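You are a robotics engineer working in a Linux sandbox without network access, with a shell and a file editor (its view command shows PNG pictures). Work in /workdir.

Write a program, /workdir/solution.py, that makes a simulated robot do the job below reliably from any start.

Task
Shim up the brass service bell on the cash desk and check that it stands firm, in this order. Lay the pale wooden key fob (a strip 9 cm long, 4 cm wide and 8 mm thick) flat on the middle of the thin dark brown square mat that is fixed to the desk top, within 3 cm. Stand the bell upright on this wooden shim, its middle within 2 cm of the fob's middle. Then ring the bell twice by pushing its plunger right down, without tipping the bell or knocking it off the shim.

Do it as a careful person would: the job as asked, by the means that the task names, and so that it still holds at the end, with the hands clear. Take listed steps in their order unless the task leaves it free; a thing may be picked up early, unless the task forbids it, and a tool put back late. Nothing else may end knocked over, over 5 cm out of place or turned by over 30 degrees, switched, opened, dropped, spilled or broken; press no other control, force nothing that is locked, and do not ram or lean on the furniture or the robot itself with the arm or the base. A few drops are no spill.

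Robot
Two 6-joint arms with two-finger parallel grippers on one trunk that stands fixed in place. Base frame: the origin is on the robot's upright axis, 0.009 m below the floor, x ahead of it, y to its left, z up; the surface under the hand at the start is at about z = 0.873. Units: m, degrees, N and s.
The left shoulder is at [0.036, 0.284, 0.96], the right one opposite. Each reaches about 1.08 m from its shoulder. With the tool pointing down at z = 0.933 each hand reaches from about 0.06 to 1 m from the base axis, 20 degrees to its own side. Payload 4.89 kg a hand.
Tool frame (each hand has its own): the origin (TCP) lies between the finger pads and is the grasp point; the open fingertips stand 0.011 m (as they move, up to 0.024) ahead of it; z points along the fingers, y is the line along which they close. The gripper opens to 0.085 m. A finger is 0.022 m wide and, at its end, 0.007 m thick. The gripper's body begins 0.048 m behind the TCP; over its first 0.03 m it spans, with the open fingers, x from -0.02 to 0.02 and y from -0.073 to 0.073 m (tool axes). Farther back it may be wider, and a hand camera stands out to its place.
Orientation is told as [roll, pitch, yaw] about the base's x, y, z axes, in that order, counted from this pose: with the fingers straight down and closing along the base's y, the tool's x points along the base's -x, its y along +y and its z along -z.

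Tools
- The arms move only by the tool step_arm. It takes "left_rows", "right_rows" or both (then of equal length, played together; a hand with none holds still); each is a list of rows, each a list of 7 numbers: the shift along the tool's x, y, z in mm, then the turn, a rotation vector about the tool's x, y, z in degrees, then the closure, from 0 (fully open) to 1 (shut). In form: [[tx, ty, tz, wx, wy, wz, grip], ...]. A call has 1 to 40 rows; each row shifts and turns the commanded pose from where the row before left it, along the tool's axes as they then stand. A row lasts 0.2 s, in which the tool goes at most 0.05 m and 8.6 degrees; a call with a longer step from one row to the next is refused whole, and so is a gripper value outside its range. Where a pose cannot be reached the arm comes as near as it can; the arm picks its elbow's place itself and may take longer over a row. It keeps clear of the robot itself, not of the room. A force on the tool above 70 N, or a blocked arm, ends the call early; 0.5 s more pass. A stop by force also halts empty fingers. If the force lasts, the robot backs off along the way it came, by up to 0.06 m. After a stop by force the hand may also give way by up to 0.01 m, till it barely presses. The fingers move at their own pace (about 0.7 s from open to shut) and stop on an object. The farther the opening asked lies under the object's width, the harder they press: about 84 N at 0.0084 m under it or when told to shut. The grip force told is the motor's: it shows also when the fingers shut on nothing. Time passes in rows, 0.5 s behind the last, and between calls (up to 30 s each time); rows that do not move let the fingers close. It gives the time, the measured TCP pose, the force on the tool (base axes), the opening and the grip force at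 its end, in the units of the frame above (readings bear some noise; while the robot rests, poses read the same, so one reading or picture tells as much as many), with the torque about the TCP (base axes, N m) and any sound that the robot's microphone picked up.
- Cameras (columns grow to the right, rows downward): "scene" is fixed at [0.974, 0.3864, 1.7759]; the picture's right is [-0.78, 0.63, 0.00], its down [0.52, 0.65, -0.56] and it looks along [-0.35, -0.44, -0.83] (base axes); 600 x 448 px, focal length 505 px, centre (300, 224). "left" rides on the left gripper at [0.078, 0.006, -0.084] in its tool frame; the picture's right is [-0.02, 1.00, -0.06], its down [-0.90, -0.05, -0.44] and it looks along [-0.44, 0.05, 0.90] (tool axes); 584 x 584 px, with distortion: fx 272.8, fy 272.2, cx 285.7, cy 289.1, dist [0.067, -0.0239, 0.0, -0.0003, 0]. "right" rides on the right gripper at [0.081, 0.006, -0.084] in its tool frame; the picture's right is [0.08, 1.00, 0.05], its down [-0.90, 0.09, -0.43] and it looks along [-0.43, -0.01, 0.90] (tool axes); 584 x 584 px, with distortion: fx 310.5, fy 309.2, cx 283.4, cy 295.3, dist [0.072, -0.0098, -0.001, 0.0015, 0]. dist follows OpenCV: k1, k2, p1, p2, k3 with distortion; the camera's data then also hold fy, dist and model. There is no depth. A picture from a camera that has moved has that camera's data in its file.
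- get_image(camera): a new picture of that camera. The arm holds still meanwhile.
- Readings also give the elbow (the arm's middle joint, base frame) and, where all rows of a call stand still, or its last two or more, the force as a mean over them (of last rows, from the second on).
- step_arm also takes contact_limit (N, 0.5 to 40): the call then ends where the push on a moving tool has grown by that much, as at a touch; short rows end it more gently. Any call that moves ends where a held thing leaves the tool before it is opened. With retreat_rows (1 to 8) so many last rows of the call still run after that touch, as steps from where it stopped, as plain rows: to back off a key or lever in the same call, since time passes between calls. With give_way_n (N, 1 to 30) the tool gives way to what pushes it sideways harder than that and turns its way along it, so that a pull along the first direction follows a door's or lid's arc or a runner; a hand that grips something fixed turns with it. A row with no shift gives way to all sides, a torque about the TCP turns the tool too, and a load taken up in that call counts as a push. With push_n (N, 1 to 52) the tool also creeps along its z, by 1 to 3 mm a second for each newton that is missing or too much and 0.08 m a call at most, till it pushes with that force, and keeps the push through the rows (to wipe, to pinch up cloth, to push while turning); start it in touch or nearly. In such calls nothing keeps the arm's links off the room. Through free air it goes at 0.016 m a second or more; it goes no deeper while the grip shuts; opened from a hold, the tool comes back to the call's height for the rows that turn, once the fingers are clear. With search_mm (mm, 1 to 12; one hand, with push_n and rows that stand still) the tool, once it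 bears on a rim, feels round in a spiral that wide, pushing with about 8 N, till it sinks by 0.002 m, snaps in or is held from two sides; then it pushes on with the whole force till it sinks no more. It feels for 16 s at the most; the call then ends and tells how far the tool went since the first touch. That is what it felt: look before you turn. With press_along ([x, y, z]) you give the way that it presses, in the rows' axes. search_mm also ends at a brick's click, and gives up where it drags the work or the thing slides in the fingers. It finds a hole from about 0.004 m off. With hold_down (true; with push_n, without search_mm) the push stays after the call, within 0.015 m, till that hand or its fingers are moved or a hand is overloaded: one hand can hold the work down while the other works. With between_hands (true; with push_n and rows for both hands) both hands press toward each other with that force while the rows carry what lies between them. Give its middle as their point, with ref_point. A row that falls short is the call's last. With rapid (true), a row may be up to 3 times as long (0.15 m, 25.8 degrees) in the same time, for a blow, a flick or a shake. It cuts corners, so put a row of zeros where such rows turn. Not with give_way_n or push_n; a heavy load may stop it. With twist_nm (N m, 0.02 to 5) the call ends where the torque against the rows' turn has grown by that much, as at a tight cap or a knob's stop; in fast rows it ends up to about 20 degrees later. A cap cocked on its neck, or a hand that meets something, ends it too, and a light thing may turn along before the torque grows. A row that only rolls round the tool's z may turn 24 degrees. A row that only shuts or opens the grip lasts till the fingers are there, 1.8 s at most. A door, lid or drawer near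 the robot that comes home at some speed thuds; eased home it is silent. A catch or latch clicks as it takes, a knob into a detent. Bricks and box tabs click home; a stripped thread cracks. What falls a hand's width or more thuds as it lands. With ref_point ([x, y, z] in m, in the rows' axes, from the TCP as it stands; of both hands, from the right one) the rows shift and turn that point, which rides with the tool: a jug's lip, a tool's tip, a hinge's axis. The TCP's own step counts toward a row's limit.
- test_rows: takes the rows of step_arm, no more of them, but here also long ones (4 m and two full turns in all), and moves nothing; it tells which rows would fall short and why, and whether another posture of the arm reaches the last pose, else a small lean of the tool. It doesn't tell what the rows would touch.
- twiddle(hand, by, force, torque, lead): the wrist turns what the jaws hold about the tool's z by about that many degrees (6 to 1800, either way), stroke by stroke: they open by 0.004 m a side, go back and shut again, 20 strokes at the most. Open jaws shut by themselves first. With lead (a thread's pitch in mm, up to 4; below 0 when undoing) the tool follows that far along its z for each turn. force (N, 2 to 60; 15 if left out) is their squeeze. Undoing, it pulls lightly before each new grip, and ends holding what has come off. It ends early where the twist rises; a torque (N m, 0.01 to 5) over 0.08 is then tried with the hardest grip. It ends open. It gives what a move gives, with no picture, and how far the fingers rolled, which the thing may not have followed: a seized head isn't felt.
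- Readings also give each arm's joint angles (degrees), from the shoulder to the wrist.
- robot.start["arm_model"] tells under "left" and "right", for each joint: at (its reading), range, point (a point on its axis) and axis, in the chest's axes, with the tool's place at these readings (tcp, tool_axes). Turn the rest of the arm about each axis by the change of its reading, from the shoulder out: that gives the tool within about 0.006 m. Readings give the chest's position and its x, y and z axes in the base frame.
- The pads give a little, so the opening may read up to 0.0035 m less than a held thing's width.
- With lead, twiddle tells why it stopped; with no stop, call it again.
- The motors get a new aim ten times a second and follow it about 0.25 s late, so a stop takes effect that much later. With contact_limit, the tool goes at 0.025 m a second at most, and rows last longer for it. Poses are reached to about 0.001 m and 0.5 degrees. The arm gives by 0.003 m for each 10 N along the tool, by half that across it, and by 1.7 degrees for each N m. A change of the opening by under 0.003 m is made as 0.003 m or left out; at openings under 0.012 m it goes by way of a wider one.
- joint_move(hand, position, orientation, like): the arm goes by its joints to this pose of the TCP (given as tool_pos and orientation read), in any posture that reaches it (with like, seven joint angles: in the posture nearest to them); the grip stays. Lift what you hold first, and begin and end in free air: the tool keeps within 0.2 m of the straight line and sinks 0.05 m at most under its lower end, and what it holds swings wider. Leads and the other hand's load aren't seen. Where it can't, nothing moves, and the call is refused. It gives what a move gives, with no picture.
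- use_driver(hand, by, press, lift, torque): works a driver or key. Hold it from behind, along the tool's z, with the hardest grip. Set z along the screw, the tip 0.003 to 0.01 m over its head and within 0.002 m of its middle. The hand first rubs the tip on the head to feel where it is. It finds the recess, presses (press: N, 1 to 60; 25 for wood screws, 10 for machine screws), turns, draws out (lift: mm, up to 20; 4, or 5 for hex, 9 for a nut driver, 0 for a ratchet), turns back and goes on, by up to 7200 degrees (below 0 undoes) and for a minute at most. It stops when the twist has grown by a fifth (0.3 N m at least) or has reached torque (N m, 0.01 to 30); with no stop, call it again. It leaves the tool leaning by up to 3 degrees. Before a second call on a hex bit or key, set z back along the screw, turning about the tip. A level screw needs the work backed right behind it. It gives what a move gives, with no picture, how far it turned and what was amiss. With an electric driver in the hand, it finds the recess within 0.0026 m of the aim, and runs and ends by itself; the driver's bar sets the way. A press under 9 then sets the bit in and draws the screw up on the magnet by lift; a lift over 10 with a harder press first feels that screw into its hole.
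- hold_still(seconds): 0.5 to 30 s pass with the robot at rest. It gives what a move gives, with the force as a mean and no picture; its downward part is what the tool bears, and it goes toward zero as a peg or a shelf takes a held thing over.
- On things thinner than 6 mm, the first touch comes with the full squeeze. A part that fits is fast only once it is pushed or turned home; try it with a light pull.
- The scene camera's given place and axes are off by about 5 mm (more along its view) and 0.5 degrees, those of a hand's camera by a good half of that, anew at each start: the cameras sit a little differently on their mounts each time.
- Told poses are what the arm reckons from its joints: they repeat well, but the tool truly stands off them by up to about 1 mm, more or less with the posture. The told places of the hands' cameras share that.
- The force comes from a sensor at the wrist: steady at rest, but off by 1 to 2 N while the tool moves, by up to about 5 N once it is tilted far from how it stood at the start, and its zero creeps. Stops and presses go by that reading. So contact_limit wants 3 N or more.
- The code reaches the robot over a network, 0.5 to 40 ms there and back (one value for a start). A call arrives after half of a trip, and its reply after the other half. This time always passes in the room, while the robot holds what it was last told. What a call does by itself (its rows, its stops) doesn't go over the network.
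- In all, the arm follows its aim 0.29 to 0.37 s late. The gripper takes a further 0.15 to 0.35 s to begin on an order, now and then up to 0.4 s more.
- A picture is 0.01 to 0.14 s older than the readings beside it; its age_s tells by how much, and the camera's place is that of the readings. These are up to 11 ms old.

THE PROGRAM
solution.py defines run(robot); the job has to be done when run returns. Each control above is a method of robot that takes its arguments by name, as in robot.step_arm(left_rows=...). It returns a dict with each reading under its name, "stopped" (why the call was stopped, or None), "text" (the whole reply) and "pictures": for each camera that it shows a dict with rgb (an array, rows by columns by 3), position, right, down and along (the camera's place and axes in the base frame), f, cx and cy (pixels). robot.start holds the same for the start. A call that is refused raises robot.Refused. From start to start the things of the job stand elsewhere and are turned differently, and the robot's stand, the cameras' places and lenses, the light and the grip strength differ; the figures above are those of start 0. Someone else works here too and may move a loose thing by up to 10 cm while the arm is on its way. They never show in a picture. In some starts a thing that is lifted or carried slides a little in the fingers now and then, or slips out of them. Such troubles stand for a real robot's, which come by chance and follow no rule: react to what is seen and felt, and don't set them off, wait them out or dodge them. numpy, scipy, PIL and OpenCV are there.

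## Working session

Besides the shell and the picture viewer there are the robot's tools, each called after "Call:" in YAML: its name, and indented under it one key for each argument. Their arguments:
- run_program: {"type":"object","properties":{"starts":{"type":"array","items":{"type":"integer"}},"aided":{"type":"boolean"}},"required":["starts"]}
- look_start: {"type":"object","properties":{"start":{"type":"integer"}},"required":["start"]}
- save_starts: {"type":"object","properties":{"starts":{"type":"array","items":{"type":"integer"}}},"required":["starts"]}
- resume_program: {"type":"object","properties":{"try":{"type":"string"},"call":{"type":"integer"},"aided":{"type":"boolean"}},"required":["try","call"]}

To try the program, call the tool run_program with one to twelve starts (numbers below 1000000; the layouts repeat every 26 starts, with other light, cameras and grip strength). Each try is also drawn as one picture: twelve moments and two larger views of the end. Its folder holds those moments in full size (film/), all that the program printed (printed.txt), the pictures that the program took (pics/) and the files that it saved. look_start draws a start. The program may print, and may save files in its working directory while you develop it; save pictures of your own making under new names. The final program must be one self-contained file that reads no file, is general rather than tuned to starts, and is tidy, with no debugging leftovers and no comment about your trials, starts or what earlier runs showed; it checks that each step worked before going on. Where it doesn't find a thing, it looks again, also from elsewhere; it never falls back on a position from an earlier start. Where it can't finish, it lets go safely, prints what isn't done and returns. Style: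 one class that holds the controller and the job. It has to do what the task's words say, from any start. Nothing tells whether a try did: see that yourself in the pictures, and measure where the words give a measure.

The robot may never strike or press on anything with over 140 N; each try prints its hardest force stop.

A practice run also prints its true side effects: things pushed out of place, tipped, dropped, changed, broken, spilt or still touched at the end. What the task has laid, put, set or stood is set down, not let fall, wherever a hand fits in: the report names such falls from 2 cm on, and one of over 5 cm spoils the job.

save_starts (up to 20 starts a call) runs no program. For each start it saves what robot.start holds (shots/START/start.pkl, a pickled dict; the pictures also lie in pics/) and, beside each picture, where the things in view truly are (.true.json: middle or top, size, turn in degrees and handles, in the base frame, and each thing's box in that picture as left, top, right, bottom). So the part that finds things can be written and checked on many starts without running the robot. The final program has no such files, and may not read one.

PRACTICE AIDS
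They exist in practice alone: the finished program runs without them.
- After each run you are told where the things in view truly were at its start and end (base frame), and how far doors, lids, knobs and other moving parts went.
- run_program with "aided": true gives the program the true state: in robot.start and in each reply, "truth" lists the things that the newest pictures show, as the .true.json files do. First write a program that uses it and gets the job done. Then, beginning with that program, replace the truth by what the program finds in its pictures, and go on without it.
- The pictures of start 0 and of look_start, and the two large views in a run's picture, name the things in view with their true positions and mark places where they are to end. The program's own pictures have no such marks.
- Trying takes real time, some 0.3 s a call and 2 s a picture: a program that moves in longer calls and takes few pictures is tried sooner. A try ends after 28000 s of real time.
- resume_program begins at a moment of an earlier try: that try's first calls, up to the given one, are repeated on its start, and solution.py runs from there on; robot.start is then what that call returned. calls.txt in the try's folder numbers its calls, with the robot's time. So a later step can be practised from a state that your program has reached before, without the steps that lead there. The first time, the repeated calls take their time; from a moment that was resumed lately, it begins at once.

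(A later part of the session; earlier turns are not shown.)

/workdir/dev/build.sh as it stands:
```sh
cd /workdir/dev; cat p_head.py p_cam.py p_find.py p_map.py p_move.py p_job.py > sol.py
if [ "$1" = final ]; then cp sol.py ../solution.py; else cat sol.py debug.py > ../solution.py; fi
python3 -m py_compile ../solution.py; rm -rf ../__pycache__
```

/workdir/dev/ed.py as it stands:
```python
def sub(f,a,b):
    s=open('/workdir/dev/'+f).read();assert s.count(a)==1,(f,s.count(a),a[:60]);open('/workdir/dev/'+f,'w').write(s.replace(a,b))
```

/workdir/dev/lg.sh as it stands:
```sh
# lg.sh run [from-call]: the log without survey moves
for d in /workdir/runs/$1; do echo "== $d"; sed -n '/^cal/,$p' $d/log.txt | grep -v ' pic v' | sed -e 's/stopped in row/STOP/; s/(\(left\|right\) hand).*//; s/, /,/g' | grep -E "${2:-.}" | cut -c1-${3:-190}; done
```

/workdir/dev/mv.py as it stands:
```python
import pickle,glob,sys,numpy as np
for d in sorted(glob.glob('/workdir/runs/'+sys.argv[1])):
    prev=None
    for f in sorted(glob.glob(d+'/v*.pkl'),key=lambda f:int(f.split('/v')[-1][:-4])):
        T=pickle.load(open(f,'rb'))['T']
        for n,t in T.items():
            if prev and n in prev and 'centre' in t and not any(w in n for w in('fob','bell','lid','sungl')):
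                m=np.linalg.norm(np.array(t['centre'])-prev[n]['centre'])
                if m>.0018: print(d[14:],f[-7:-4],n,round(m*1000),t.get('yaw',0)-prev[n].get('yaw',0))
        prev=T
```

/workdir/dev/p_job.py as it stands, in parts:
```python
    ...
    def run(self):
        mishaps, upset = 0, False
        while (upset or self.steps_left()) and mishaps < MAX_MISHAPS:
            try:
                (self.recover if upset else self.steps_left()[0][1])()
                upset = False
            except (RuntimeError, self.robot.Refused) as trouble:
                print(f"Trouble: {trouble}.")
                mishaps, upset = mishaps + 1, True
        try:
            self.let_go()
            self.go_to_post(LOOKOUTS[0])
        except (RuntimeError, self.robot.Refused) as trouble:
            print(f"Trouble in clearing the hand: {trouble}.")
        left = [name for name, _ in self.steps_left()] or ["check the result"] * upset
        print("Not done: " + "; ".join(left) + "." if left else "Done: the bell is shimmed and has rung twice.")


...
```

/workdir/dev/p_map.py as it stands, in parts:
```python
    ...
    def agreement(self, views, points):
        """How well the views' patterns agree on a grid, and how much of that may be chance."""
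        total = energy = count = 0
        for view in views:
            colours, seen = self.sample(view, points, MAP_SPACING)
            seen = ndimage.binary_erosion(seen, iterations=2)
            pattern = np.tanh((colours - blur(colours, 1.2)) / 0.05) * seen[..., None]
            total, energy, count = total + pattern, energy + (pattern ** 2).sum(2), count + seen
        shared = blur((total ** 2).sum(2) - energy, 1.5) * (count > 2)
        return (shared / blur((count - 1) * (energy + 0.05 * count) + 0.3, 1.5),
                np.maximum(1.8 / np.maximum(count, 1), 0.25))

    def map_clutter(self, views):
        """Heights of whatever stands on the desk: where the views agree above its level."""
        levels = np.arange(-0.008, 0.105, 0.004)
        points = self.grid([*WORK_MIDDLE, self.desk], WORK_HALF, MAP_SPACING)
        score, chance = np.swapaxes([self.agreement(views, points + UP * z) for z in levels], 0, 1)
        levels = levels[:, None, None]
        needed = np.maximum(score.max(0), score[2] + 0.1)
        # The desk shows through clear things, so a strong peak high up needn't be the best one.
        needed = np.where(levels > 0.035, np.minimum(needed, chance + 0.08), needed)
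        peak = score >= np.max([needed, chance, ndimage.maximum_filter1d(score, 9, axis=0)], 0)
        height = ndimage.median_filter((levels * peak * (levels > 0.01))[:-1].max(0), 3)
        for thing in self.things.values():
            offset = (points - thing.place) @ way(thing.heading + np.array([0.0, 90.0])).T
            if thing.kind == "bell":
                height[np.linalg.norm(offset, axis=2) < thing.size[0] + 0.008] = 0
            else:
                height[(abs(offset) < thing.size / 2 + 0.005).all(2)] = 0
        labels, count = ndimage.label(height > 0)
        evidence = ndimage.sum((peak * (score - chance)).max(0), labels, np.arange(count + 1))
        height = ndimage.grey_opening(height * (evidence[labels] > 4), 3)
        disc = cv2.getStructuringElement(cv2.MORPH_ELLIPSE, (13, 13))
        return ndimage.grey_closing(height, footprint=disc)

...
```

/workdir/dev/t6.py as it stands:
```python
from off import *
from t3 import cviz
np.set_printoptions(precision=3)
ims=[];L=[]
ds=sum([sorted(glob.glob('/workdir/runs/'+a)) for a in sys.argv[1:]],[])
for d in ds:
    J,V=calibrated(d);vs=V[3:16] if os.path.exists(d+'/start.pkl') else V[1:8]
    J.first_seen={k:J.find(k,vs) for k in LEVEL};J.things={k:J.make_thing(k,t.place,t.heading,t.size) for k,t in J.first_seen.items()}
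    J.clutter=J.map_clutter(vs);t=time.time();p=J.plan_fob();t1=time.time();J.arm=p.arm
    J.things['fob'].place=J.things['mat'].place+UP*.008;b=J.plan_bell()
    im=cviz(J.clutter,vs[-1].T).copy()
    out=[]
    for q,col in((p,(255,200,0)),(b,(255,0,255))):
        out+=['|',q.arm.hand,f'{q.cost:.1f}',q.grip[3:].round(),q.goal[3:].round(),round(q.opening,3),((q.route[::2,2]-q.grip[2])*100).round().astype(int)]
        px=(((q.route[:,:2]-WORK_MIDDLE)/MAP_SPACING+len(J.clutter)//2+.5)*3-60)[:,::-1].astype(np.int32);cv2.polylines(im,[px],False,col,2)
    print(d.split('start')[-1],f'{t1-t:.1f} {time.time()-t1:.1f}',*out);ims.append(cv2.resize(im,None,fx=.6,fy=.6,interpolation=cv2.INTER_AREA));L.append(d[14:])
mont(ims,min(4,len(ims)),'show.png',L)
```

View /workdir/dev/show.png

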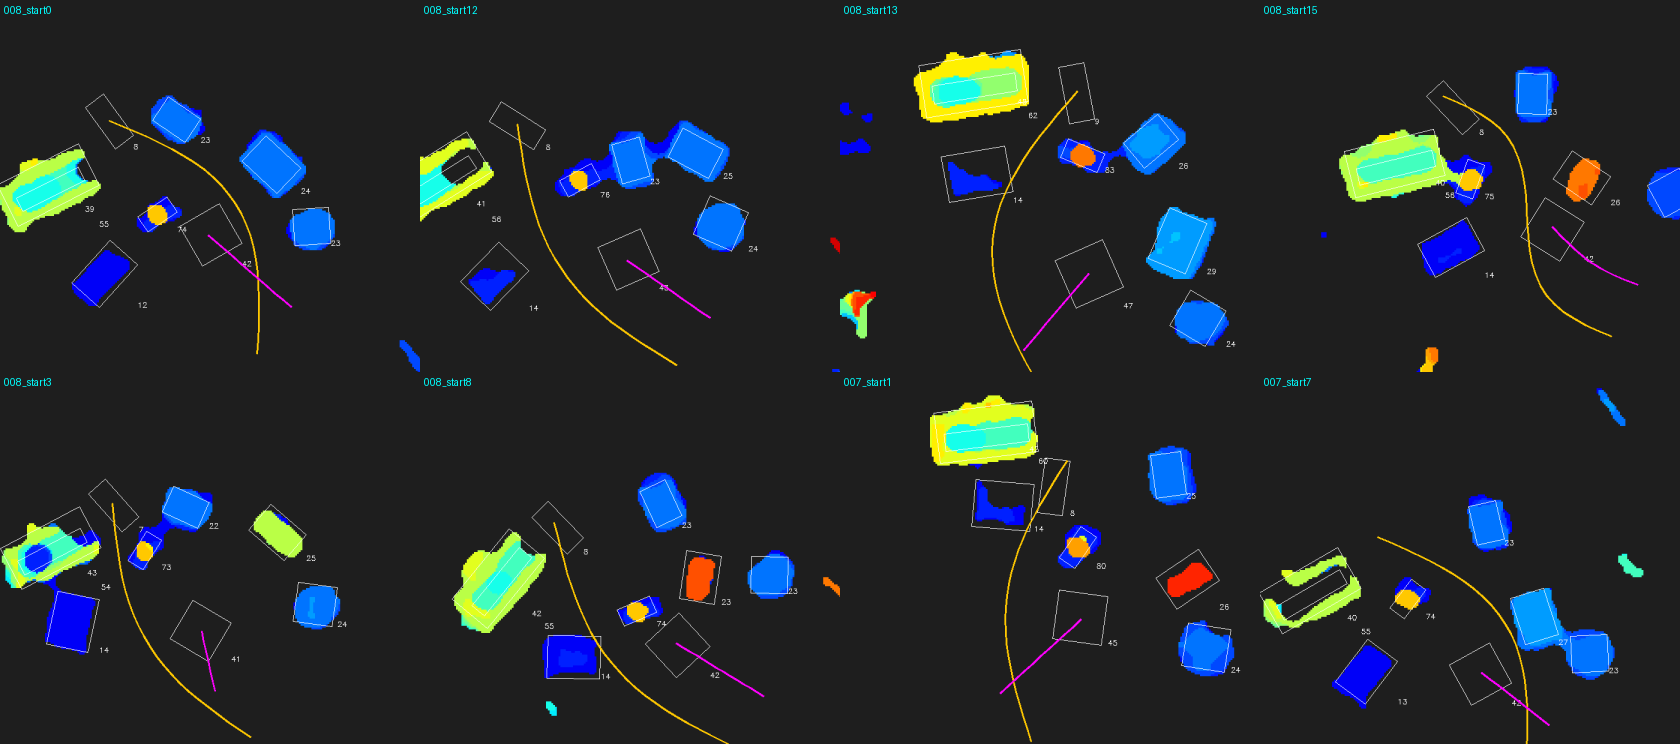

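```bash
cd /workdir/dev; python3 - <<'E'
from ed import sub
sub('p_map.py','np.maximum(1.8 /','np.maximum(1.6 /')
sub('p_map.py','(evidence[labels] > 4), 3)','(evidence[labels] > 4), 2)')
E
python3 t6.py '008*' '007_start1' '007_start7'; sh build.sh
```

```text
0 0.8 0.3 | right 1.6 [36. 36.] [39. 27.] 0.058 [5 6 6 6 6 7 9 9 8 7 5 5 5] | left 3.1 [-84.  24.] [-36.  24.] 0.085 [3 3 3 3 3 3]
12 0.8 0.3 | left 1.6 [-122.   30.] [-35.  27.] 0.059 [4 9 9 5 5 5 4 5 6 4 4 4 4] | left 0.1 [-35.  27.] [-35.  27.] 0.085 [2 3 3 3 3]
13 0.8 0.2 | right 21.8 [191.  24.] [25. 45.] 0.063 [ 6 10 10  7  6  6  6  6  6  6  6  6  6  6] | right 20.5 [73. 48.] [25. 48.] 0.085 [2 3 3 3 3]
15 0.8 0.4 | left 6.3 [-137.    0.] [-27.  24.] 0.06 [5 6 6 6 7 8 9 9 9 9 7 7 7] | left 3.5 [-183.   24.] [-27.  24.] 0.085 [2 3 3 3 3 3 3 3 3 3 3]
3 0.8 0.3 | right 11.4 [42. 48.] [38. 30.] 0.048 [10 10 10 10  9  5  5  5  6  6  6  6  6] | right 0.8 [38. 33.] [38. 33.] 0.085 [2 3 3 3]
8 0.8 0.3 | left 9.8 [-136.    6.] [-30.  24.] 0.049 [9 9 9 5 5 5 5 5 5 5 6 6 6] | left 3.2 [-126.   27.] [-30.  27.] 0.085 [3 3 3 3 3 3 3]
1 0.8 0.3 | right 11.3 [172.  36.] [32. 27.] 0.052 [9 9 7 6 5 5 5 5 5 5 5 5 5] | right 1.0 [32. 27.] [32. 27.] 0.085 [3 3 3 3 3 3]
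7 0.8 0.2 | left 11.3 [-125.   30.] [-33.  45.] 0.048 [5 7 8 5 6 6 7 8 8 7 5 5 5] | left 6.0 [-73.  45.] [-25.  45.] 0.085 [3 3 3 3 3]
```

Call:
run_program:
  starts: [2,4,5,6,9,10,11,14]
  aided: true

```text
start 2: the program ran to its end; ended at 204 s after 103 calls; force stops 0; side effects: none; picture: runs/009_start2/film.png
truly, at the start (base frame, m): 
truly, at the end (base frame, m): wooden key fob middle [0.98, -0.047, 0.965], turned -146.0 degrees; label deactivator pad top [0.981, -0.047, 0.96], turned -89.0 degrees; service bell middle [0.98, -0.047, 0.992], turned -106.0 degrees; service bell plunger middle [0.98, -0.047, 1.022], slid to -0.0 (shut 0.0, open 0.003); near desk security case lid middle [0.449, -0.132, 1.022], turned to -0.0 degrees (shut 0.0, open 105.0); sunglasses middle [0.457, -0.128, 0.986], turned -67.0 degrees; security case middle [0.449, -0.132, 0.989], turned -67.0 degrees; ink pad middle [0.592, -0.093, 0.966], turned -51.0 degrees; loyalty card middle [0.772, -0.104, 0.959], turned 1.0 degrees; rubber stamp middle [0.644, 0.015, 0.999], turned -97.0 degrees; twenty dollar banknote middle [0.884, -0.448, 0.959], its own corners [[0.802, -0.414, 0.959], [0.802, -0.483, 0.959], [0.966, -0.481, 0.959], [0.965, -0.412, 0.959]], 100% lying open
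truly, parts that move: service bell plunger slides from 0 (shut) to 3 (open) mm: -0 at the start, -0 to -0 on the way, -0 at the end; near desk security case lid turns from 0 (shut) to 105 (open) degrees: -0 at the start, -0 to -0 on the way, -0 at the end
Trouble: the fob has moved.
Done: the bell is shimmed and has rung twice.

start 4: the program ran to its end; ended at 184 s after 101 calls; force stops 0; side effects: none; picture: runs/009_start4/film.png
truly, at the start (base frame, m): wooden key fob middle [0.571, -0.118, 0.88], turned 42.0 degrees; label deactivator pad top [0.936, 0.177, 0.878], turned -42.0 degrees; service bell middle [0.744, 0.076, 0.897], turned -27.0 degrees; service bell plunger middle [0.744, 0.076, 0.925], slid to -0.0 (shut 0.0, open 0.003); near desk security case lid middle [0.674, -0.2, 0.935], turned to -0.0 degrees (shut 0.0, open 105.0); sunglasses middle [0.676, -0.193, 0.901], turned -17.0 degrees; security case middle [0.674, -0.2, 0.904], turned -17.0 degrees; rubber stamp middle [0.63, -0.019, 0.914], turned -29.0 degrees; ink pad middle [0.75, -0.07, 0.883], turned -95.0 degrees; bearing box middle [0.531, 0.012, 0.888], turned 28.0 degrees; gift card middle [0.461, -0.017, 0.877], turned 87.0 degrees; surf wax box middle [0.58, 0.154, 0.888], turned 77.0 degrees; sunblock tin middle [0.711, 0.234, 0.887], turned -42.0 degrees; loyalty card middle [0.842, 0.002, 0.876], turned 48.0 degrees; bank card middle [0.799, 0.264, 0.877], turned -26.0 degrees
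truly, at the end (base frame, m): wooden key fob middle [0.933, 0.18, 0.882], turned 153.0 degrees; label deactivator pad top [0.936, 0.177, 0.878], turned -42.0 degrees; service bell middle [0.935, 0.179, 0.907], turned -28.0 degrees; service bell plunger middle [0.935, 0.179, 0.935], slid to -0.0 (shut 0.0, open 0.003); surf wax box middle [0.58, 0.154, 0.888], turned 77.0 degrees; sunblock tin middle [0.711, 0.234, 0.887], turned -42.0 degrees; bank card middle [0.799, 0.264, 0.877], turned -26.0 degrees; bearing box middle [0.531, 0.012, 0.888], turned 28.0 degrees; rubber stamp middle [0.63, -0.019, 0.914], turned -29.0 degrees; gift card middle [0.461, -0.017, 0.877], turned 87.0 degrees
truly, parts that move: service bell plunger slides from 0 (shut) to 3 (open) mm: -0 at the start, -0 to 2.9 on the way, -0 at the end; near desk security case lid turns from 0 (shut) to 105 (open) degrees: -0 at the start, -0 to -0 on the way, -0 at the end
Trouble: the bell has moved.
Done: the bell is shimmed and has rung twice.

start 5: the program ran to its end; ended at 186 s after 100 calls; force stops 0; side effects: none; picture: runs/009_start5/film.png
truly, at the start (base frame, m): wooden key fob middle [0.592, -0.07, 0.883], turned 64.0 degrees; label deactivator pad top [0.937, 0.245, 0.881], turned -38.0 degrees; service bell middle [0.755, 0.135, 0.9], turned -38.0 degrees; service bell plunger middle [0.755, 0.135, 0.928], slid to -0.0 (shut 0.0, open 0.003); gift card middle [0.476, -0.015, 0.88], turned 26.0 degrees; bearing box middle [0.532, 0.075, 0.891], turned 21.0 degrees; surf wax box middle [0.648, 0.164, 0.892], turned 49.0 degrees; near desk security case lid middle [0.679, -0.178, 0.937], turned to -0.0 degrees (shut 0.0, open 105.0); rubber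 stamp middle [0.635, 0.041, 0.917], turned -72.0 degrees; sunblock tin middle [0.702, 0.278, 0.891], turned 151.0 degrees; sunglasses middle [0.685, -0.173, 0.904], turned -46.0 degrees; security case middle [0.679, -0.178, 0.907], turned -46.0 degrees; bank card middle [0.702, 0.372, 0.88], turned 39.0 degrees; ink pad middle [0.798, -0.014, 0.886], turned -20.0 degrees
truly, at the end (base frame, m): wooden key fob middle [0.937, 0.246, 0.885], turned 157.0 degrees; label deactivator pad top [0.937, 0.245, 0.881], turned -38.0 degrees; service bell middle [0.937, 0.246, 0.91], turned 21.0 degrees; service bell plunger middle [0.937, 0.246, 0.938], slid to -0.0 (shut 0.0, open 0.003); sunblock tin middle [0.702, 0.278, 0.891], turned 151.0 degrees; surf wax box middle [0.648, 0.164, 0.892], turned 49.0 degrees; bank card middle [0.702, 0.372, 0.88], turned 39.0 degrees; bearing box middle [0.532, 0.075, 0.891], turned 21.0 degrees; rubber stamp middle [0.635, 0.041, 0.917], turned -72.0 degrees; gift card middle [0.476, -0.015, 0.88], turned 26.0 degrees; loyalty card middle [0.856, 0.065, 0.88], turned 52.0 degrees
truly, parts that move: service bell plunger slides from 0 (shut) to 3 (open) mm: -0 at the start, -0 to 2.9 on the way, -0 at the end; near desk security case lid turns from 0 (shut) to 105 (open) degrees: -0 at the start, -0 to -0 on the way, -0 at the end; near desk receipt printer lid turns from 0 (shut) to 100 (open) degrees: -0 at the start, -0 to -0 on the way, -0 at the end
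Trouble: the bell has moved.
Done: the bell is shimmed and has rung twice.

start 6: the program ran to its end; ended at 186 s after 94 calls; force stops 0; side effects: none; picture: runs/009_start6/film.png
truly, at the start (base frame, m): wooden key fob middle [0.524, -0.1, 0.858], turned 47.0 degrees; label deactivator pad top [0.915, 0.157, 0.856], turned -47.0 degrees; service bell middle [0.72, 0.077, 0.875], turned -43.0 degrees; service bell plunger middle [0.72, 0.077, 0.902], slid to -0.0 (shut 0.0, open 0.003); near desk security case lid middle [0.622, -0.188, 0.911], turned to -0.0 degrees (shut 0.0, open 105.0); surf wax box middle [0.651, 0.175, 0.88], turned 9.0 degrees; sunblock tin middle [0.626, 0.264, 0.865], turned -6.0 degrees; sunglasses middle [0.627, -0.182, 0.879], turned -45.0 degrees; security case middle [0.622, -0.188, 0.881], turned -45.0 degrees; bearing box middle [0.469, 0.057, 0.865], turned 14.0 degrees; rubber stamp middle [0.652, 0.001, 0.891], turned 8.0 degrees; gift card middle [0.448, -0.032, 0.854], turned 45.0 degrees; bank card middle [0.775, 0.248, 0.854], turned 81.0 degrees; ink pad middle [0.73, -0.078, 0.861], turned -103.0 degrees
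truly, at the end (base frame, m): wooden key fob middle [0.917, 0.158, 0.859], turned 47.0 degrees; label deactivator pad top [0.915, 0.157, 0.856], turned -47.0 degrees; service bell middle [0.918, 0.158, 0.884], turned 17.0 degrees; service bell plunger middle [0.918, 0.158, 0.911], slid to -0.0 (shut 0.0, open 0.003); sunblock tin middle [0.626, 0.264, 0.865], turned -6.0 degrees; surf wax box middle [0.651, 0.175, 0.88], turned 9.0 degrees; bank card middle [0.775, 0.248, 0.854], turned 81.0 degrees; bearing box middle [0.469, 0.057, 0.865], turned 14.0 degrees; rubber stamp middle [0.652, 0.001, 0.891], turned 8.0 degrees
truly, parts that move: service bell plunger slides from 0 (shut) to 3 (open) mm: -0 at the start, -0 to 2.8 on the way, -0 at the end; near desk security case lid turns from 0 (shut) to 105 (open) degrees: -0 at the start, -0 to -0 on the way, -0 at the end
Done: the bell is shimmed and has rung twice.

start 9: the program ran to its end; ended at 176 s after 92 calls; force stops 0; side effects: none; picture: runs/009_start9/film.png
truly, at the start (base frame, m): wooden key fob middle [0.5, 0.067, 0.949], turned -16.0 degrees; label deactivator pad top [0.983, -0.047, 0.947], turned -94.0 degrees; service bell middle [0.788, 0.037, 0.968], turned -82.0 degrees; service bell plunger middle [0.788, 0.037, 0.998], slid to -0.0 (shut 0.0, open 0.003); near desk security case lid middle [0.501, -0.095, 1.008], turned to -0.0 degrees (shut 0.0, open 105.0); sunglasses middle [0.51, -0.094, 0.972], turned -86.0 degrees; security case middle [0.501, -0.095, 0.975], turned -86.0 degrees; gift card middle [0.511, 0.189, 0.946], turned 42.0 degrees; ink pad middle [0.665, -0.094, 0.953], turned -101.0 degrees; rubber stamp middle [0.601, 0.061, 0.986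], turned -77.0 degrees; bearing box middle [0.621, 0.257, 0.958], turned -10.0 degrees; surf wax box middle [0.709, 0.145, 0.977], turned 48.0 degrees; loyalty card middle [0.772, -0.084, 0.946], turned -4.0 degrees
truly, at the end (base frame, m): wooden key fob middle [0.981, -0.049, 0.952], turned -154.0 degrees; label deactivator pad top [0.983, -0.047, 0.947], turned -94.0 degrees; service bell middle [0.98, -0.048, 0.979], turned -118.0 degrees; service bell plunger middle [0.98, -0.048, 1.009], slid to -0.0 (shut 0.0, open 0.003); near desk security case lid middle [0.501, -0.095, 1.008], turned to -0.0 degrees (shut 0.0, open 105.0); sunglasses middle [0.51, -0.094, 0.972], turned -86.0 degrees; security case middle [0.501, -0.095, 0.975], turned -86.0 degrees; ink pad middle [0.665, -0.094, 0.953], turned -101.0 degrees; loyalty card middle [0.772, -0.084, 0.946], turned -4.0 degrees; twenty dollar banknote middle [0.85, -0.433, 0.946], its own corners [[0.772, -0.393, 0.946], [0.767, -0.461, 0.945], [0.928, -0.473, 0.946], [0.933, -0.405, 0.945]], 100% lying open; rubber stamp middle [0.601, 0.061, 0.986], turned -77.0 degrees
truly, parts that move: service bell plunger slides from 0 (shut) to 3 (open) mm: -0 at the start, -0 to -0 on the way, -0 at the end; near desk security case lid turns from 0 (shut) to 105 (open) degrees: -0 at the start, -0 to -0 on the way, -0 at the end
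Done: the bell is shimmed and has rung twice.

start 10: the program ran to its end; ended at 178 s after 91 calls; force stops 0; side effects: none; picture: runs/009_start10/film.png
truly, at the start (base frame, m): wooden key fob middle [0.487, -0.004, 0.939], turned -12.0 degrees; label deactivator pad top [0.982, -0.06, 0.937], turned -87.0 degrees; service bell middle [0.787, 0.001, 0.958], turned -85.0 degrees; service bell plunger middle [0.787, 0.001, 0.988], slid to -0.0 (shut 0.0, open 0.003); near desk security case lid middle [0.468, -0.178, 0.998], turned to -0.0 degrees (shut 0.0, open 105.0); sunglasses middle [0.476, -0.178, 0.961], turned -88.0 degrees; security case middle [0.468, -0.178, 0.965], turned -88.0 degrees; bearing box middle [0.556, 0.103, 0.948], turned 46.0 degrees; ink pad middle [0.613, -0.127, 0.942], turned -39.0 degrees; gift card middle [0.448, 0.112, 0.936], turned -11.0 degrees; surf wax box middle [0.686, 0.093, 0.948], turned -29.0 degrees; rubber stamp middle [0.667, -0.008, 0.975], turned -89.0 degrees; loyalty card middle [0.779, -0.124, 0.935], turned 3.0 degrees; sunblock tin middle [0.82, 0.222, 0.948], turned -47.0 degrees
truly, at the end (base frame, m): wooden key fob middle [0.981, -0.061, 0.941], turned -147.0 degrees; label deactivator pad top [0.982, -0.06, 0.937], turned -87.0 degrees; service bell middle [0.981, -0.06, 0.968], turned -145.0 degrees; service bell plunger middle [0.981, -0.06, 0.998], slid to -0.0 (shut 0.0, open 0.003); near desk security case lid middle [0.468, -0.178, 0.998], turned to -0.0 degrees (shut 0.0, open 105.0); sunglasses middle [0.476, -0.178, 0.961], turned -88.0 degrees; security case middle [0.468, -0.178, 0.965], turned -88.0 degrees; ink pad middle [0.613, -0.127, 0.942],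 turned -39.0 degrees; loyalty card middle [0.779, -0.124, 0.935], turned 3.0 degrees; rubber stamp middle [0.667, -0.008, 0.975], turned -89.0 degrees; twenty dollar banknote middle [0.902, -0.456, 0.936], its own corners [[0.82, -0.427, 0.935], [0.824, -0.495, 0.935], [0.984, -0.485, 0.935], [0.98, -0.418, 0.935]], 100% lying open
truly, parts that move: service bell plunger slides from 0 (shut) to 3 (open) mm: -0 at the start, -0 to 3.1 on the way, -0 at the end; near desk security case lid turns from 0 (shut) to 105 (open) degrees: -0 at the start, -0 to -0 on the way, -0 at the end
Done: the bell is shimmed and has rung twice.

start 11: the program ran to its end; ended at 188 s after 99 calls; force stops 0; side effects: none; picture: runs/009_start11/film.png
truly, at the start (base frame, m): wooden key fob middle [0.556, -0.079, 0.888], turned 61.0 degrees; label deactivator pad top [0.904, 0.222, 0.886], turned -40.0 degrees; service bell middle [0.736, 0.115, 0.905], turned -39.0 degrees; service bell plunger middle [0.736, 0.115, 0.933], slid to -0.0 (shut 0.0, open 0.003); near desk security case lid middle [0.653, -0.202, 0.943], turned to -0.0 degrees (shut 0.0, open 105.0); sunglasses middle [0.658, -0.196, 0.91], turned -42.0 degrees; security case middle [0.652, -0.202, 0.912], turned -42.0 degrees; gift card middle [0.462, -0.047, 0.884], turned 39.0 degrees; bearing box middle [0.497, 0.045, 0.895], turned 57.0 degrees; rubber stamp middle [0.64, 0.073, 0.922], turned -80.0 degrees; ink pad middle [0.717, -0.047, 0.89], turned -61.0 degrees; surf wax box middle [0.544, 0.159, 0.896], turned 54.0 degrees; sunblock tin middle [0.647, 0.29, 0.896], turned -24.0 degrees; loyalty card middle [0.817, 0.042, 0.884], turned 50.0 degrees; bank card middle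 [0.741, 0.279, 0.884], turned 82.0 degrees
truly, at the end (base frame, m): wooden key fob middle [0.904, 0.223, 0.89], turned 154.0 degrees; label deactivator pad top [0.904, 0.222, 0.886], turned -40.0 degrees; service bell middle [0.905, 0.222, 0.915], turned 57.0 degrees; service bell plunger middle [0.905, 0.222, 0.943], slid to -0.0 (shut 0.0, open 0.003); sunblock tin middle [0.647, 0.29, 0.896], turned -24.0 degrees; surf wax box middle [0.544, 0.159, 0.896], turned 54.0 degrees; bank card middle [0.741, 0.279, 0.884], turned 82.0 degrees; rubber stamp middle [0.64, 0.073, 0.922], turned -80.0 degrees; bearing box middle [0.497, 0.045, 0.895], turned 57.0 degrees; loyalty card middle [0.817, 0.042, 0.884], turned 50.0 degrees; gift card middle [0.462, -0.047, 0.884], turned 39.0 degrees; ink pad middle [0.717, -0.047, 0.89], turned -61.0 degrees
truly, parts that move: service bell plunger slides from 0 (shut) to 3 (open) mm: -0 at the start, -0 to 2.9 on the way, -0 at the end; near desk security case lid turns from 0 (shut) to 105 (open) degrees: -0 at the start, -0 to -0 on the way, -0 at the end
Trouble: the fob is not where it was.
Done: the bell is shimmed and has rung twice.

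start 14: the program ran to its end; ended at 162 s after 87 calls; force stops 0; side effects: none; picture: runs/009_start14/film.png
truly, at the start (base frame, m): wooden key fob middle [0.561, -0.167, 0.896], turned 62.0 degrees; label deactivator pad top [0.951, 0.094, 0.895], turned -46.0 degrees; service bell middle [0.778, 0.006, 0.914], turned -49.0 degrees; service bell plunger middle [0.778, 0.006, 0.942], slid to -0.0 (shut 0.0, open 0.003); near desk security case lid middle [0.646, -0.306, 0.951], turned to -0.0 degrees (shut 0.0, open 105.0); sunglasses middle [0.65, -0.3, 0.916], turned -34.0 degrees; security case middle [0.646, -0.306, 0.921], turned -34.0 degrees; surf wax box middle [0.663, 0.082, 0.931], turned 137.0 degrees; rubber stamp middle [0.632, -0.081, 0.93], turned -59.0 degrees; bearing box middle [0.493, 0.01, 0.904], turned 74.0 degrees; ink pad middle [0.739, -0.165, 0.9], turned 6.0 degrees; sunblock tin middle [0.724, 0.188, 0.905], turned -77.0 degrees; gift card middle [0.452, -0.08, 0.893], turned 33.0 degrees; bank card middle [0.821, 0.205, 0.893], turned 11.0 degrees; loyalty card middle [0.845, -0.075, 0.893], turned 44.0 degrees
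truly, at the end (base frame, m): wooden key fob middle [0.953, 0.094, 0.898], turned 148.0 degrees; label deactivator pad top [0.951, 0.094, 0.895], turned -46.0 degrees; service bell middle [0.955, 0.093, 0.924], turned -49.0 degrees; service bell plunger middle [0.955, 0.093, 0.952], slid to -0.0 (shut 0.0, open 0.003); sunblock tin middle [0.724, 0.188, 0.905], turned -77.0 degrees; surf wax box middle [0.663, 0.082, 0.931], turned 137.0 degrees; bank card middle [0.821, 0.205, 0.893], turned 11.0 degrees; bearing box middle [0.493, 0.01, 0.904], turned 74.0 degrees; rubber stamp middle [0.632, -0.081, 0.93], turned -59.0 degrees
truly, parts that move: service bell plunger slides from 0 (shut) to 3 (open) mm: -0 at the start, -0 to 2.9 on the way, -0 at the end; near desk security case lid turns from 0 (shut) to 105 (open) degrees: -0 at the start, -0 to -0 on the way, -0 at the end
Done: the bell is shimmed and has rung twice.
```

```bash
cd /workdir/dev; sh lg.sh '009_start2' . 250 | tail -32; sh lg.sh '009_start9' . 250 | tail -28;  grep -c leant ../runs/009*/log.txt; python3 mv.py '009*'
```

```text
  c72 t162.3 r n10 [0.8994,-0.1034,1.0078] [34. 33.] F [-0.8,0.9,-1.3] w 0.0788 81.0 q [62.0,158.0] ('f',[0.519,0.013,0.963],0) ('b',[0.781,0.017,0.981],0) -0.0
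confirm fob [ 0.9799 -0.0477  0.9683] 34 [93.1 41.2] s0.98 n1 [0.6  0.09 0.02 0.02] err [460.9 -60.7   1.3]
  c74 t164.3 r n6 [0.982,-0.0472,1.0074] [34. 33.] F [-0.9,0.3,-1.7] w 0.0788 81.0 q [26.7,160.6] ('f',[0.519,0.013,0.963],0) ('b',[0.781,0.017,0.981],0) -0.0
confirm bell [ 0.9812 -0.0496  0.9834] 0 [42.8] s1.00 n1 [0.06 0.11 1.04 0.58] err [200.2 -66.6  25.4]
  c76 t165.3 r n1 [0.9808,-0.0458,1.0079] [34. 33.] F [-0.7,0.0,-1.8] w 0.0788 81.2 q [27.0,160.7] ('f',[0.519,0.013,0.963],0) ('b',[0.781,0.017,0.981],0) -0.0
  c77 t168.0 r n15 [0.9806,-0.0459,0.9926] [34. 33.] F [-0.7,0.0,-0.6] w 0.0788 80.8 q [29.3,160.7] ('f',[0.519,0.013,0.963],0) ('b',[0.781,0.017,0.981],0) -0.0 STOP 11 
  c78 t169.5 r n2 [0.9806,-0.0459,0.9927] [34. 33.] F [-0.4,0.0,1.2] w 0.0851 0.1 q [29.2,160.7] ('f',[0.519,0.013,0.963],0) ('b',[0.781,0.017,0.981],0) -0.0
  c79 t171.0 r n4 [0.9739,-0.0504,1.0252] [34. 33.] F [-1.0,0.6,0.6] w 0.0851 0.1 q [29.1,160.6] ('f',[0.519,0.013,0.963],0) ('b',[0.781,0.017,0.981],0) -0.0
  c80 t172.5 r n4 [0.9648,-0.0534,1.0979] [34. 33.] F [-0.8,0.6,0.5] w 0.0851 0.1 q [19.8,160.5] ('f',[0.519,0.013,0.963],0) ('b',[0.781,0.017,0.981],0) -0.0
  c81 t174.0 r n4 [0.8977,-0.1347,1.1085] [47. 33.] F [-0.2,0.7,0.6] w 0.0851 0.0 q [51.1,142.2] ('f',[0.519,0.013,0.963],0) ('b',[0.781,0.017,0.981],0) -0.0
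  c83 t175.6 r n4 [0.9525,-0.0762,1.1082] [47. 33.] F [-0.5,0.1,0.4] w 0.0851 0.0 q [22.4,145.8] ('f',[0.519,0.013,0.963],0) ('b',[0.781,0.017,0.981],0) -0.0
find bell [ 0.9807 -0.0465  0.9703] 0 [41.6] s0.94 n2 [0.05 0.13 1.02 0.65] err [199.7 -63.5  12.3]
  c85 t177.6 r n4 [0.9754,-0.0489,1.0983] [34. 36.] F [-0.4,0.0,1.1] w 0.0851 0.0 q [19.1,161.1] ('f',[0.519,0.013,0.963],0) ('b',[0.781,0.017,0.981],0) -0.0
  c86 t178.7 r n2 [0.9759,-0.0487,1.0807] [34. 36.] F [-0.3,0.5,2.0] w 0.0851 0.1 q [23.4,161.1] ('f',[0.519,0.013,0.963],0) ('b',[0.781,0.017,0.981],0) -0.0
confirm bell [ 0.9805 -0.047   0.9683] 0 [42.1] s1.00 n1 [0.09 0.14 1.14 0.63] err [199.5 -64.   10.3]
  c88 t180.8 r n2 [0.9759,-0.0486,1.0807] [34. 36.] F [-0.3,0.4,1.7] w 0.0 65.7 q [23.4,161.1] ('f',[0.519,0.013,0.963],0) ('b',[0.781,0.017,0.981],0) -0.0
  c89 t182.3 r n4 [0.9756,-0.0494,1.0585] [34. 36.] F [-0.8,0.5,1.4] w 0.0 66.2 q [28.0,161.0] ('f',[0.519,0.013,0.963],0) ('b',[0.781,0.017,0.981],0) -0.0
  c90 t184.8 r n9 [0.976,-0.0506,1.0466] [34. 36.] F [0.6,0.6,9.8] w 0.0 72.6 q [31.0,161.1] ('f',[0.519,0.013,0.963],0) ('b',[0.781,0.017,0.981],0) -0.0 heard: click
  c91 t186.1 r n3 [0.9759,-0.0506,1.0465] [34. 36.] F [0.1,-0.9,13.6] w 0.0 72.2 q [31.2,161.1] ('f',[0.519,0.013,0.963],0) ('b',[0.781,0.017,0.981],0) -0.0
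  c92 t187.6 r n4 [0.9763,-0.05,1.0664] [34. 36.] F [-0.1,0.2,0.3] w 0.0 66.0 q [26.4,161.1] ('f',[0.519,0.013,0.963],0) ('b',[0.781,0.017,0.981],0) -0.0
  c93 t188.7 r n2 [0.976,-0.05,1.0594] [34. 36.] F [-0.4,0.5,0.8] w 0.0 66.1 q [27.8,161.1] ('f',[0.519,0.013,0.963],0) ('b',[0.781,0.017,0.981],0) -0.0
  c94 t191.2 r n9 [0.976,-0.0502,1.0464] [34. 36.] F [0.6,0.9,8.9] w 0.0 73.0 q [31.2,160.5] ('f',[0.519,0.013,0.963],0) ('b',[0.781,0.017,0.981],0) -0.0 heard: click
  c95 t192.5 r n3 [0.9758,-0.0503,1.0462] [34. 36.] F [0.7,1.1,13.9] w 0.0 72.6 q [31.8,160.5] ('f',[0.519,0.013,0.963],0) ('b',[0.781,0.017,0.981],0) -0.0
  c96 t194.0 r n4 [0.9765,-0.0501,1.0661] [34. 36.] F [-0.3,0.3,0.5] w 0.0 66.4 q [26.7,160.5] ('f',[0.519,0.013,0.963],0) ('b',[0.781,0.017,0.981],0) -0.0
  c97 t195.1 r n2 [0.9761,-0.0496,1.0987] [34. 36.] F [0.1,0.3,1.0] w 0.0 65.9 q [19.7,160.5] ('f',[0.519,0.013,0.963],0) ('b',[0.781,0.017,0.981],0) -0.0
  c98 t197.2 r n2 [0.976,-0.0496,1.0991] [34. 36.] F [0.1,0.3,1.1] w 0.0851 0.1 q [19.6,160.5] ('f',[0.519,0.013,0.963],0) ('b',[0.781,0.017,0.981],0) -0.0
  c99 t198.7 r n4 [0.8995,-0.1358,1.1084] [47. 33.] F [-0.3,0.6,0.4] w 0.0851 0.1 q [51.1,141.7] ('f',[0.519,0.013,0.963],0) ('b',[0.781,0.017,0.981],0) -0.0
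  c101 t200.0 r n3 [0.9537,-0.0761,1.108] [47. 33.] F [-0.2,-0.3,0.4] w 0.0851 0.1 q [22.4,145.4] ('f',[0.519,0.013,0.963],0) ('b',[0.781,0.017,0.981],0) -0.0
find bell [ 0.9805 -0.047   0.9684] 0 [41.9] s0.92 n2 [0.05 0.13 0.99 0.64] err [199.5 -64.   10.4]
  c103 t203.8 r n13 [0.5811,-0.3014,1.1959] [95. 30.] F [0.2,0.6,-1.4] w 0.0851 0.1 q [80.6,67.3] ('f',[0.98,-0.047,0.965],0) ('b',[0.98,-0.047,0.992],0) -0.0
!! Done: the bell is shimmed and has rung twice.
cpu 37.271484175
  c65 t139.8 r n1 [0.9836,-0.0459,0.9953] [34. 33.] F [-0.9,-0.2,-2.6] w 0.0784 33.1 q [27.8,160.7] ('f',[0.5,0.067,0.949],0) ('b',[0.788,0.037,0.968],0) -0.0
  c66 t142.7 r n16 [0.9832,-0.0462,0.9791] [34. 33.] F [-0.7,-0.4,-1.4] w 0.0784 33.0 q [30.2,160.7] ('f',[0.5,0.067,0.949],0) ('b',[0.788,0.037,0.968],0) -0.0 STOP 12 
  c67 t144.1 r n2 [0.9832,-0.0462,0.9791] [34. 33.] F [-0.3,-0.2,0.6] w 0.085 0.1 q [30.1,160.7] ('f',[0.5,0.067,0.949],0) ('b',[0.788,0.037,0.968],0) -0.0
  c68 t145.5 r n4 [0.9766,-0.0512,1.0111] [34. 33.] F [-0.8,-0.1,0.0] w 0.085 0.0 q [30.2,160.5] ('f',[0.5,0.067,0.949],0) ('b',[0.788,0.037,0.968],0) -0.0
  c69 t146.9 r n4 [0.9708,-0.0528,1.0836] [34. 33.] F [-0.3,-0.4,0.0] w 0.085 0.0 q [19.9,160.5] ('f',[0.5,0.067,0.949],0) ('b',[0.788,0.037,0.968],0) -0.0
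  c70 t148.3 r n4 [0.8996,-0.1342,1.094] [47. 33.] F [-0.6,-0.7,0.5] w 0.085 0.0 q [52.4,142.0] ('f',[0.5,0.067,0.949],0) ('b',[0.788,0.037,0.968],0) -0.0
  c72 t149.6 r n3 [0.9548,-0.0758,1.094] [47. 33.] F [-0.6,-0.4,0.2] w 0.085 0.0 q [25.0,145.6] ('f',[0.5,0.067,0.949],0) ('b',[0.788,0.037,0.968],0) -0.0
find bell [ 0.9811 -0.0471  0.9574] 0 [41.2] s0.91 n2 [-0.    0.24  1.05  0.8 ] err [193.1 -84.1  12.4]
  c74 t151.5 r n4 [0.9773,-0.0488,1.0837] [34. 36.] F [-1.0,-0.2,0.0] w 0.085 0.0 q [21.4,161.0] ('f',[0.5,0.067,0.949],0) ('b',[0.788,0.037,0.968],0) -0.0
  c75 t152.5 r n2 [0.9774,-0.0491,1.0666] [34. 36.] F [-0.5,-0.4,0.3] w 0.085 0.1 q [25.4,161.0] ('f',[0.5,0.067,0.949],0) ('b',[0.788,0.037,0.968],0) -0.0
confirm bell [ 0.9813 -0.0476  0.9544] 0 [41.8] s1.00 n1 [0.05 0.29 1.19 0.74] err [193.3 -84.6   9.4]
  c77 t154.5 r n2 [0.9773,-0.049,1.0668] [34. 36.] F [-0.7,-0.3,0.8] w 0.0 33.9 q [25.4,161.0] ('f',[0.5,0.067,0.949],0) ('b',[0.788,0.037,0.968],0) -0.0
  c78 t155.9 r n4 [0.977,-0.0504,1.0442] [34. 36.] F [-0.7,-0.4,0.4] w 0.0 33.5 q [29.7,160.9] ('f',[0.5,0.067,0.949],0) ('b',[0.788,0.037,0.968],0) -0.0
  c79 t158.3 r n9 [0.9771,-0.0504,1.0337] [34. 36.] F [0.1,-0.3,10.7] w 0.0 32.4 q [32.6,160.9] ('f',[0.5,0.067,0.949],0) ('b',[0.788,0.037,0.968],0) -0.0 heard: click
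  c80 t159.5 r n3 [0.9769,-0.0505,1.0336] [34. 36.] F [0.6,-0.1,15.6] w 0.0 31.9 q [33.1,160.9] ('f',[0.5,0.067,0.949],0) ('b',[0.788,0.037,0.968],0) -0.0
  c81 t160.9 r n4 [0.977,-0.0504,1.0521] [34. 36.] F [-0.8,-0.4,0.5] w 0.0 33.6 q [28.8,160.9] ('f',[0.5,0.067,0.949],0) ('b',[0.788,0.037,0.968],0) -0.0
  c82 t161.9 r n2 [0.9771,-0.0505,1.0451] [34. 36.] F [-1.2,-0.5,0.5] w 0.0 34.2 q [29.9,160.9] ('f',[0.5,0.067,0.949],0) ('b',[0.788,0.037,0.968],0) -0.0
  c83 t164.2 r n9 [0.9767,-0.0506,1.0336] [34. 36.] F [0.2,-0.1,10.7] w 0.0 31.9 q [32.7,160.9] ('f',[0.5,0.067,0.949],0) ('b',[0.788,0.037,0.968],0) -0.0 heard: click
  c84 t165.4 r n3 [0.9764,-0.0507,1.0335] [34. 36.] F [0.5,0.4,15.6] w 0.0 31.4 q [33.7,160.9] ('f',[0.5,0.067,0.949],0) ('b',[0.788,0.037,0.968],0) -0.0
  c85 t166.8 r n4 [0.9769,-0.0509,1.0517] [34. 36.] F [-1.0,-0.2,-0.1] w 0.0 33.9 q [29.5,160.9] ('f',[0.5,0.067,0.949],0) ('b',[0.788,0.037,0.968],0) -0.0
  c86 t167.8 r n2 [0.9767,-0.0507,1.084] [34. 36.] F [-0.6,-0.6,-0.5] w 0.0 34.1 q [23.2,160.9] ('f',[0.5,0.067,0.949],0) ('b',[0.788,0.037,0.968],0) -0.0
  c87 t169.8 r n2 [0.9764,-0.0506,1.0848] [34. 36.] F [-0.4,-0.4,0.1] w 0.085 0.2 q [23.1,160.9] ('f',[0.5,0.067,0.949],0) ('b',[0.788,0.037,0.968],0) -0.0
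  c88 t171.3 r n4 [0.8995,-0.1355,1.0946] [47. 33.] F [-0.5,-0.4,0.0] w 0.085 0.0 q [52.5,142.0] ('f',[0.5,0.067,0.949],0) ('b',[0.788,0.037,0.968],0) -0.0
  c90 t172.6 r n3 [0.9543,-0.0767,1.0943] [47. 33.] F [-0.9,-0.5,0.1] w 0.085 0.0 q [25.5,145.5] ('f',[0.5,0.067,0.949],0) ('b',[0.788,0.037,0.968],0) -0.0
find bell [ 0.9802 -0.0477  0.9585] 0 [41.1] s0.88 n2 [-0.01  0.24  1.08  0.77] err [192.2 -84.7  13.5]
  c92 t176.2 r n13 [0.5795,-0.3014,1.1999] [95. 30.] F [-0.1,-0.8,-0.1] w 0.085 0.1 q [80.2,67.1] ('f',[0.981,-0.049,0.952],0) ('b',[0.98,-0.048,0.979],0) -0.0
!! Done: the bell is shimmed and has rung twice.
cpu 34.731390498
../runs/009_start10/log.txt:0
../runs/009_start11/log.txt:0
../runs/009_start14/log.txt:0
../runs/009_start2/log.txt:0
../runs/009_start4/log.txt:0
../runs/009_start5/log.txt:0
../runs/009_start6/log.txt:0
../runs/009_start9/log.txt:0
```

```bash
cd /workdir/dev; python3 - <<'E'
from ed import sub
sub('p_job.py','''        mishaps, upset = 0, False
''','''        troubles = RuntimeError, ValueError, cv2.error, self.robot.Refused
        mishaps, upset = 0, False
''')
s=open('p_job.py').read().replace('except (RuntimeError, self.robot.Refused) as','except troubles as');open('p_job.py','w').write(s)
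E
sh build.sh
```

```text
(no output)
```

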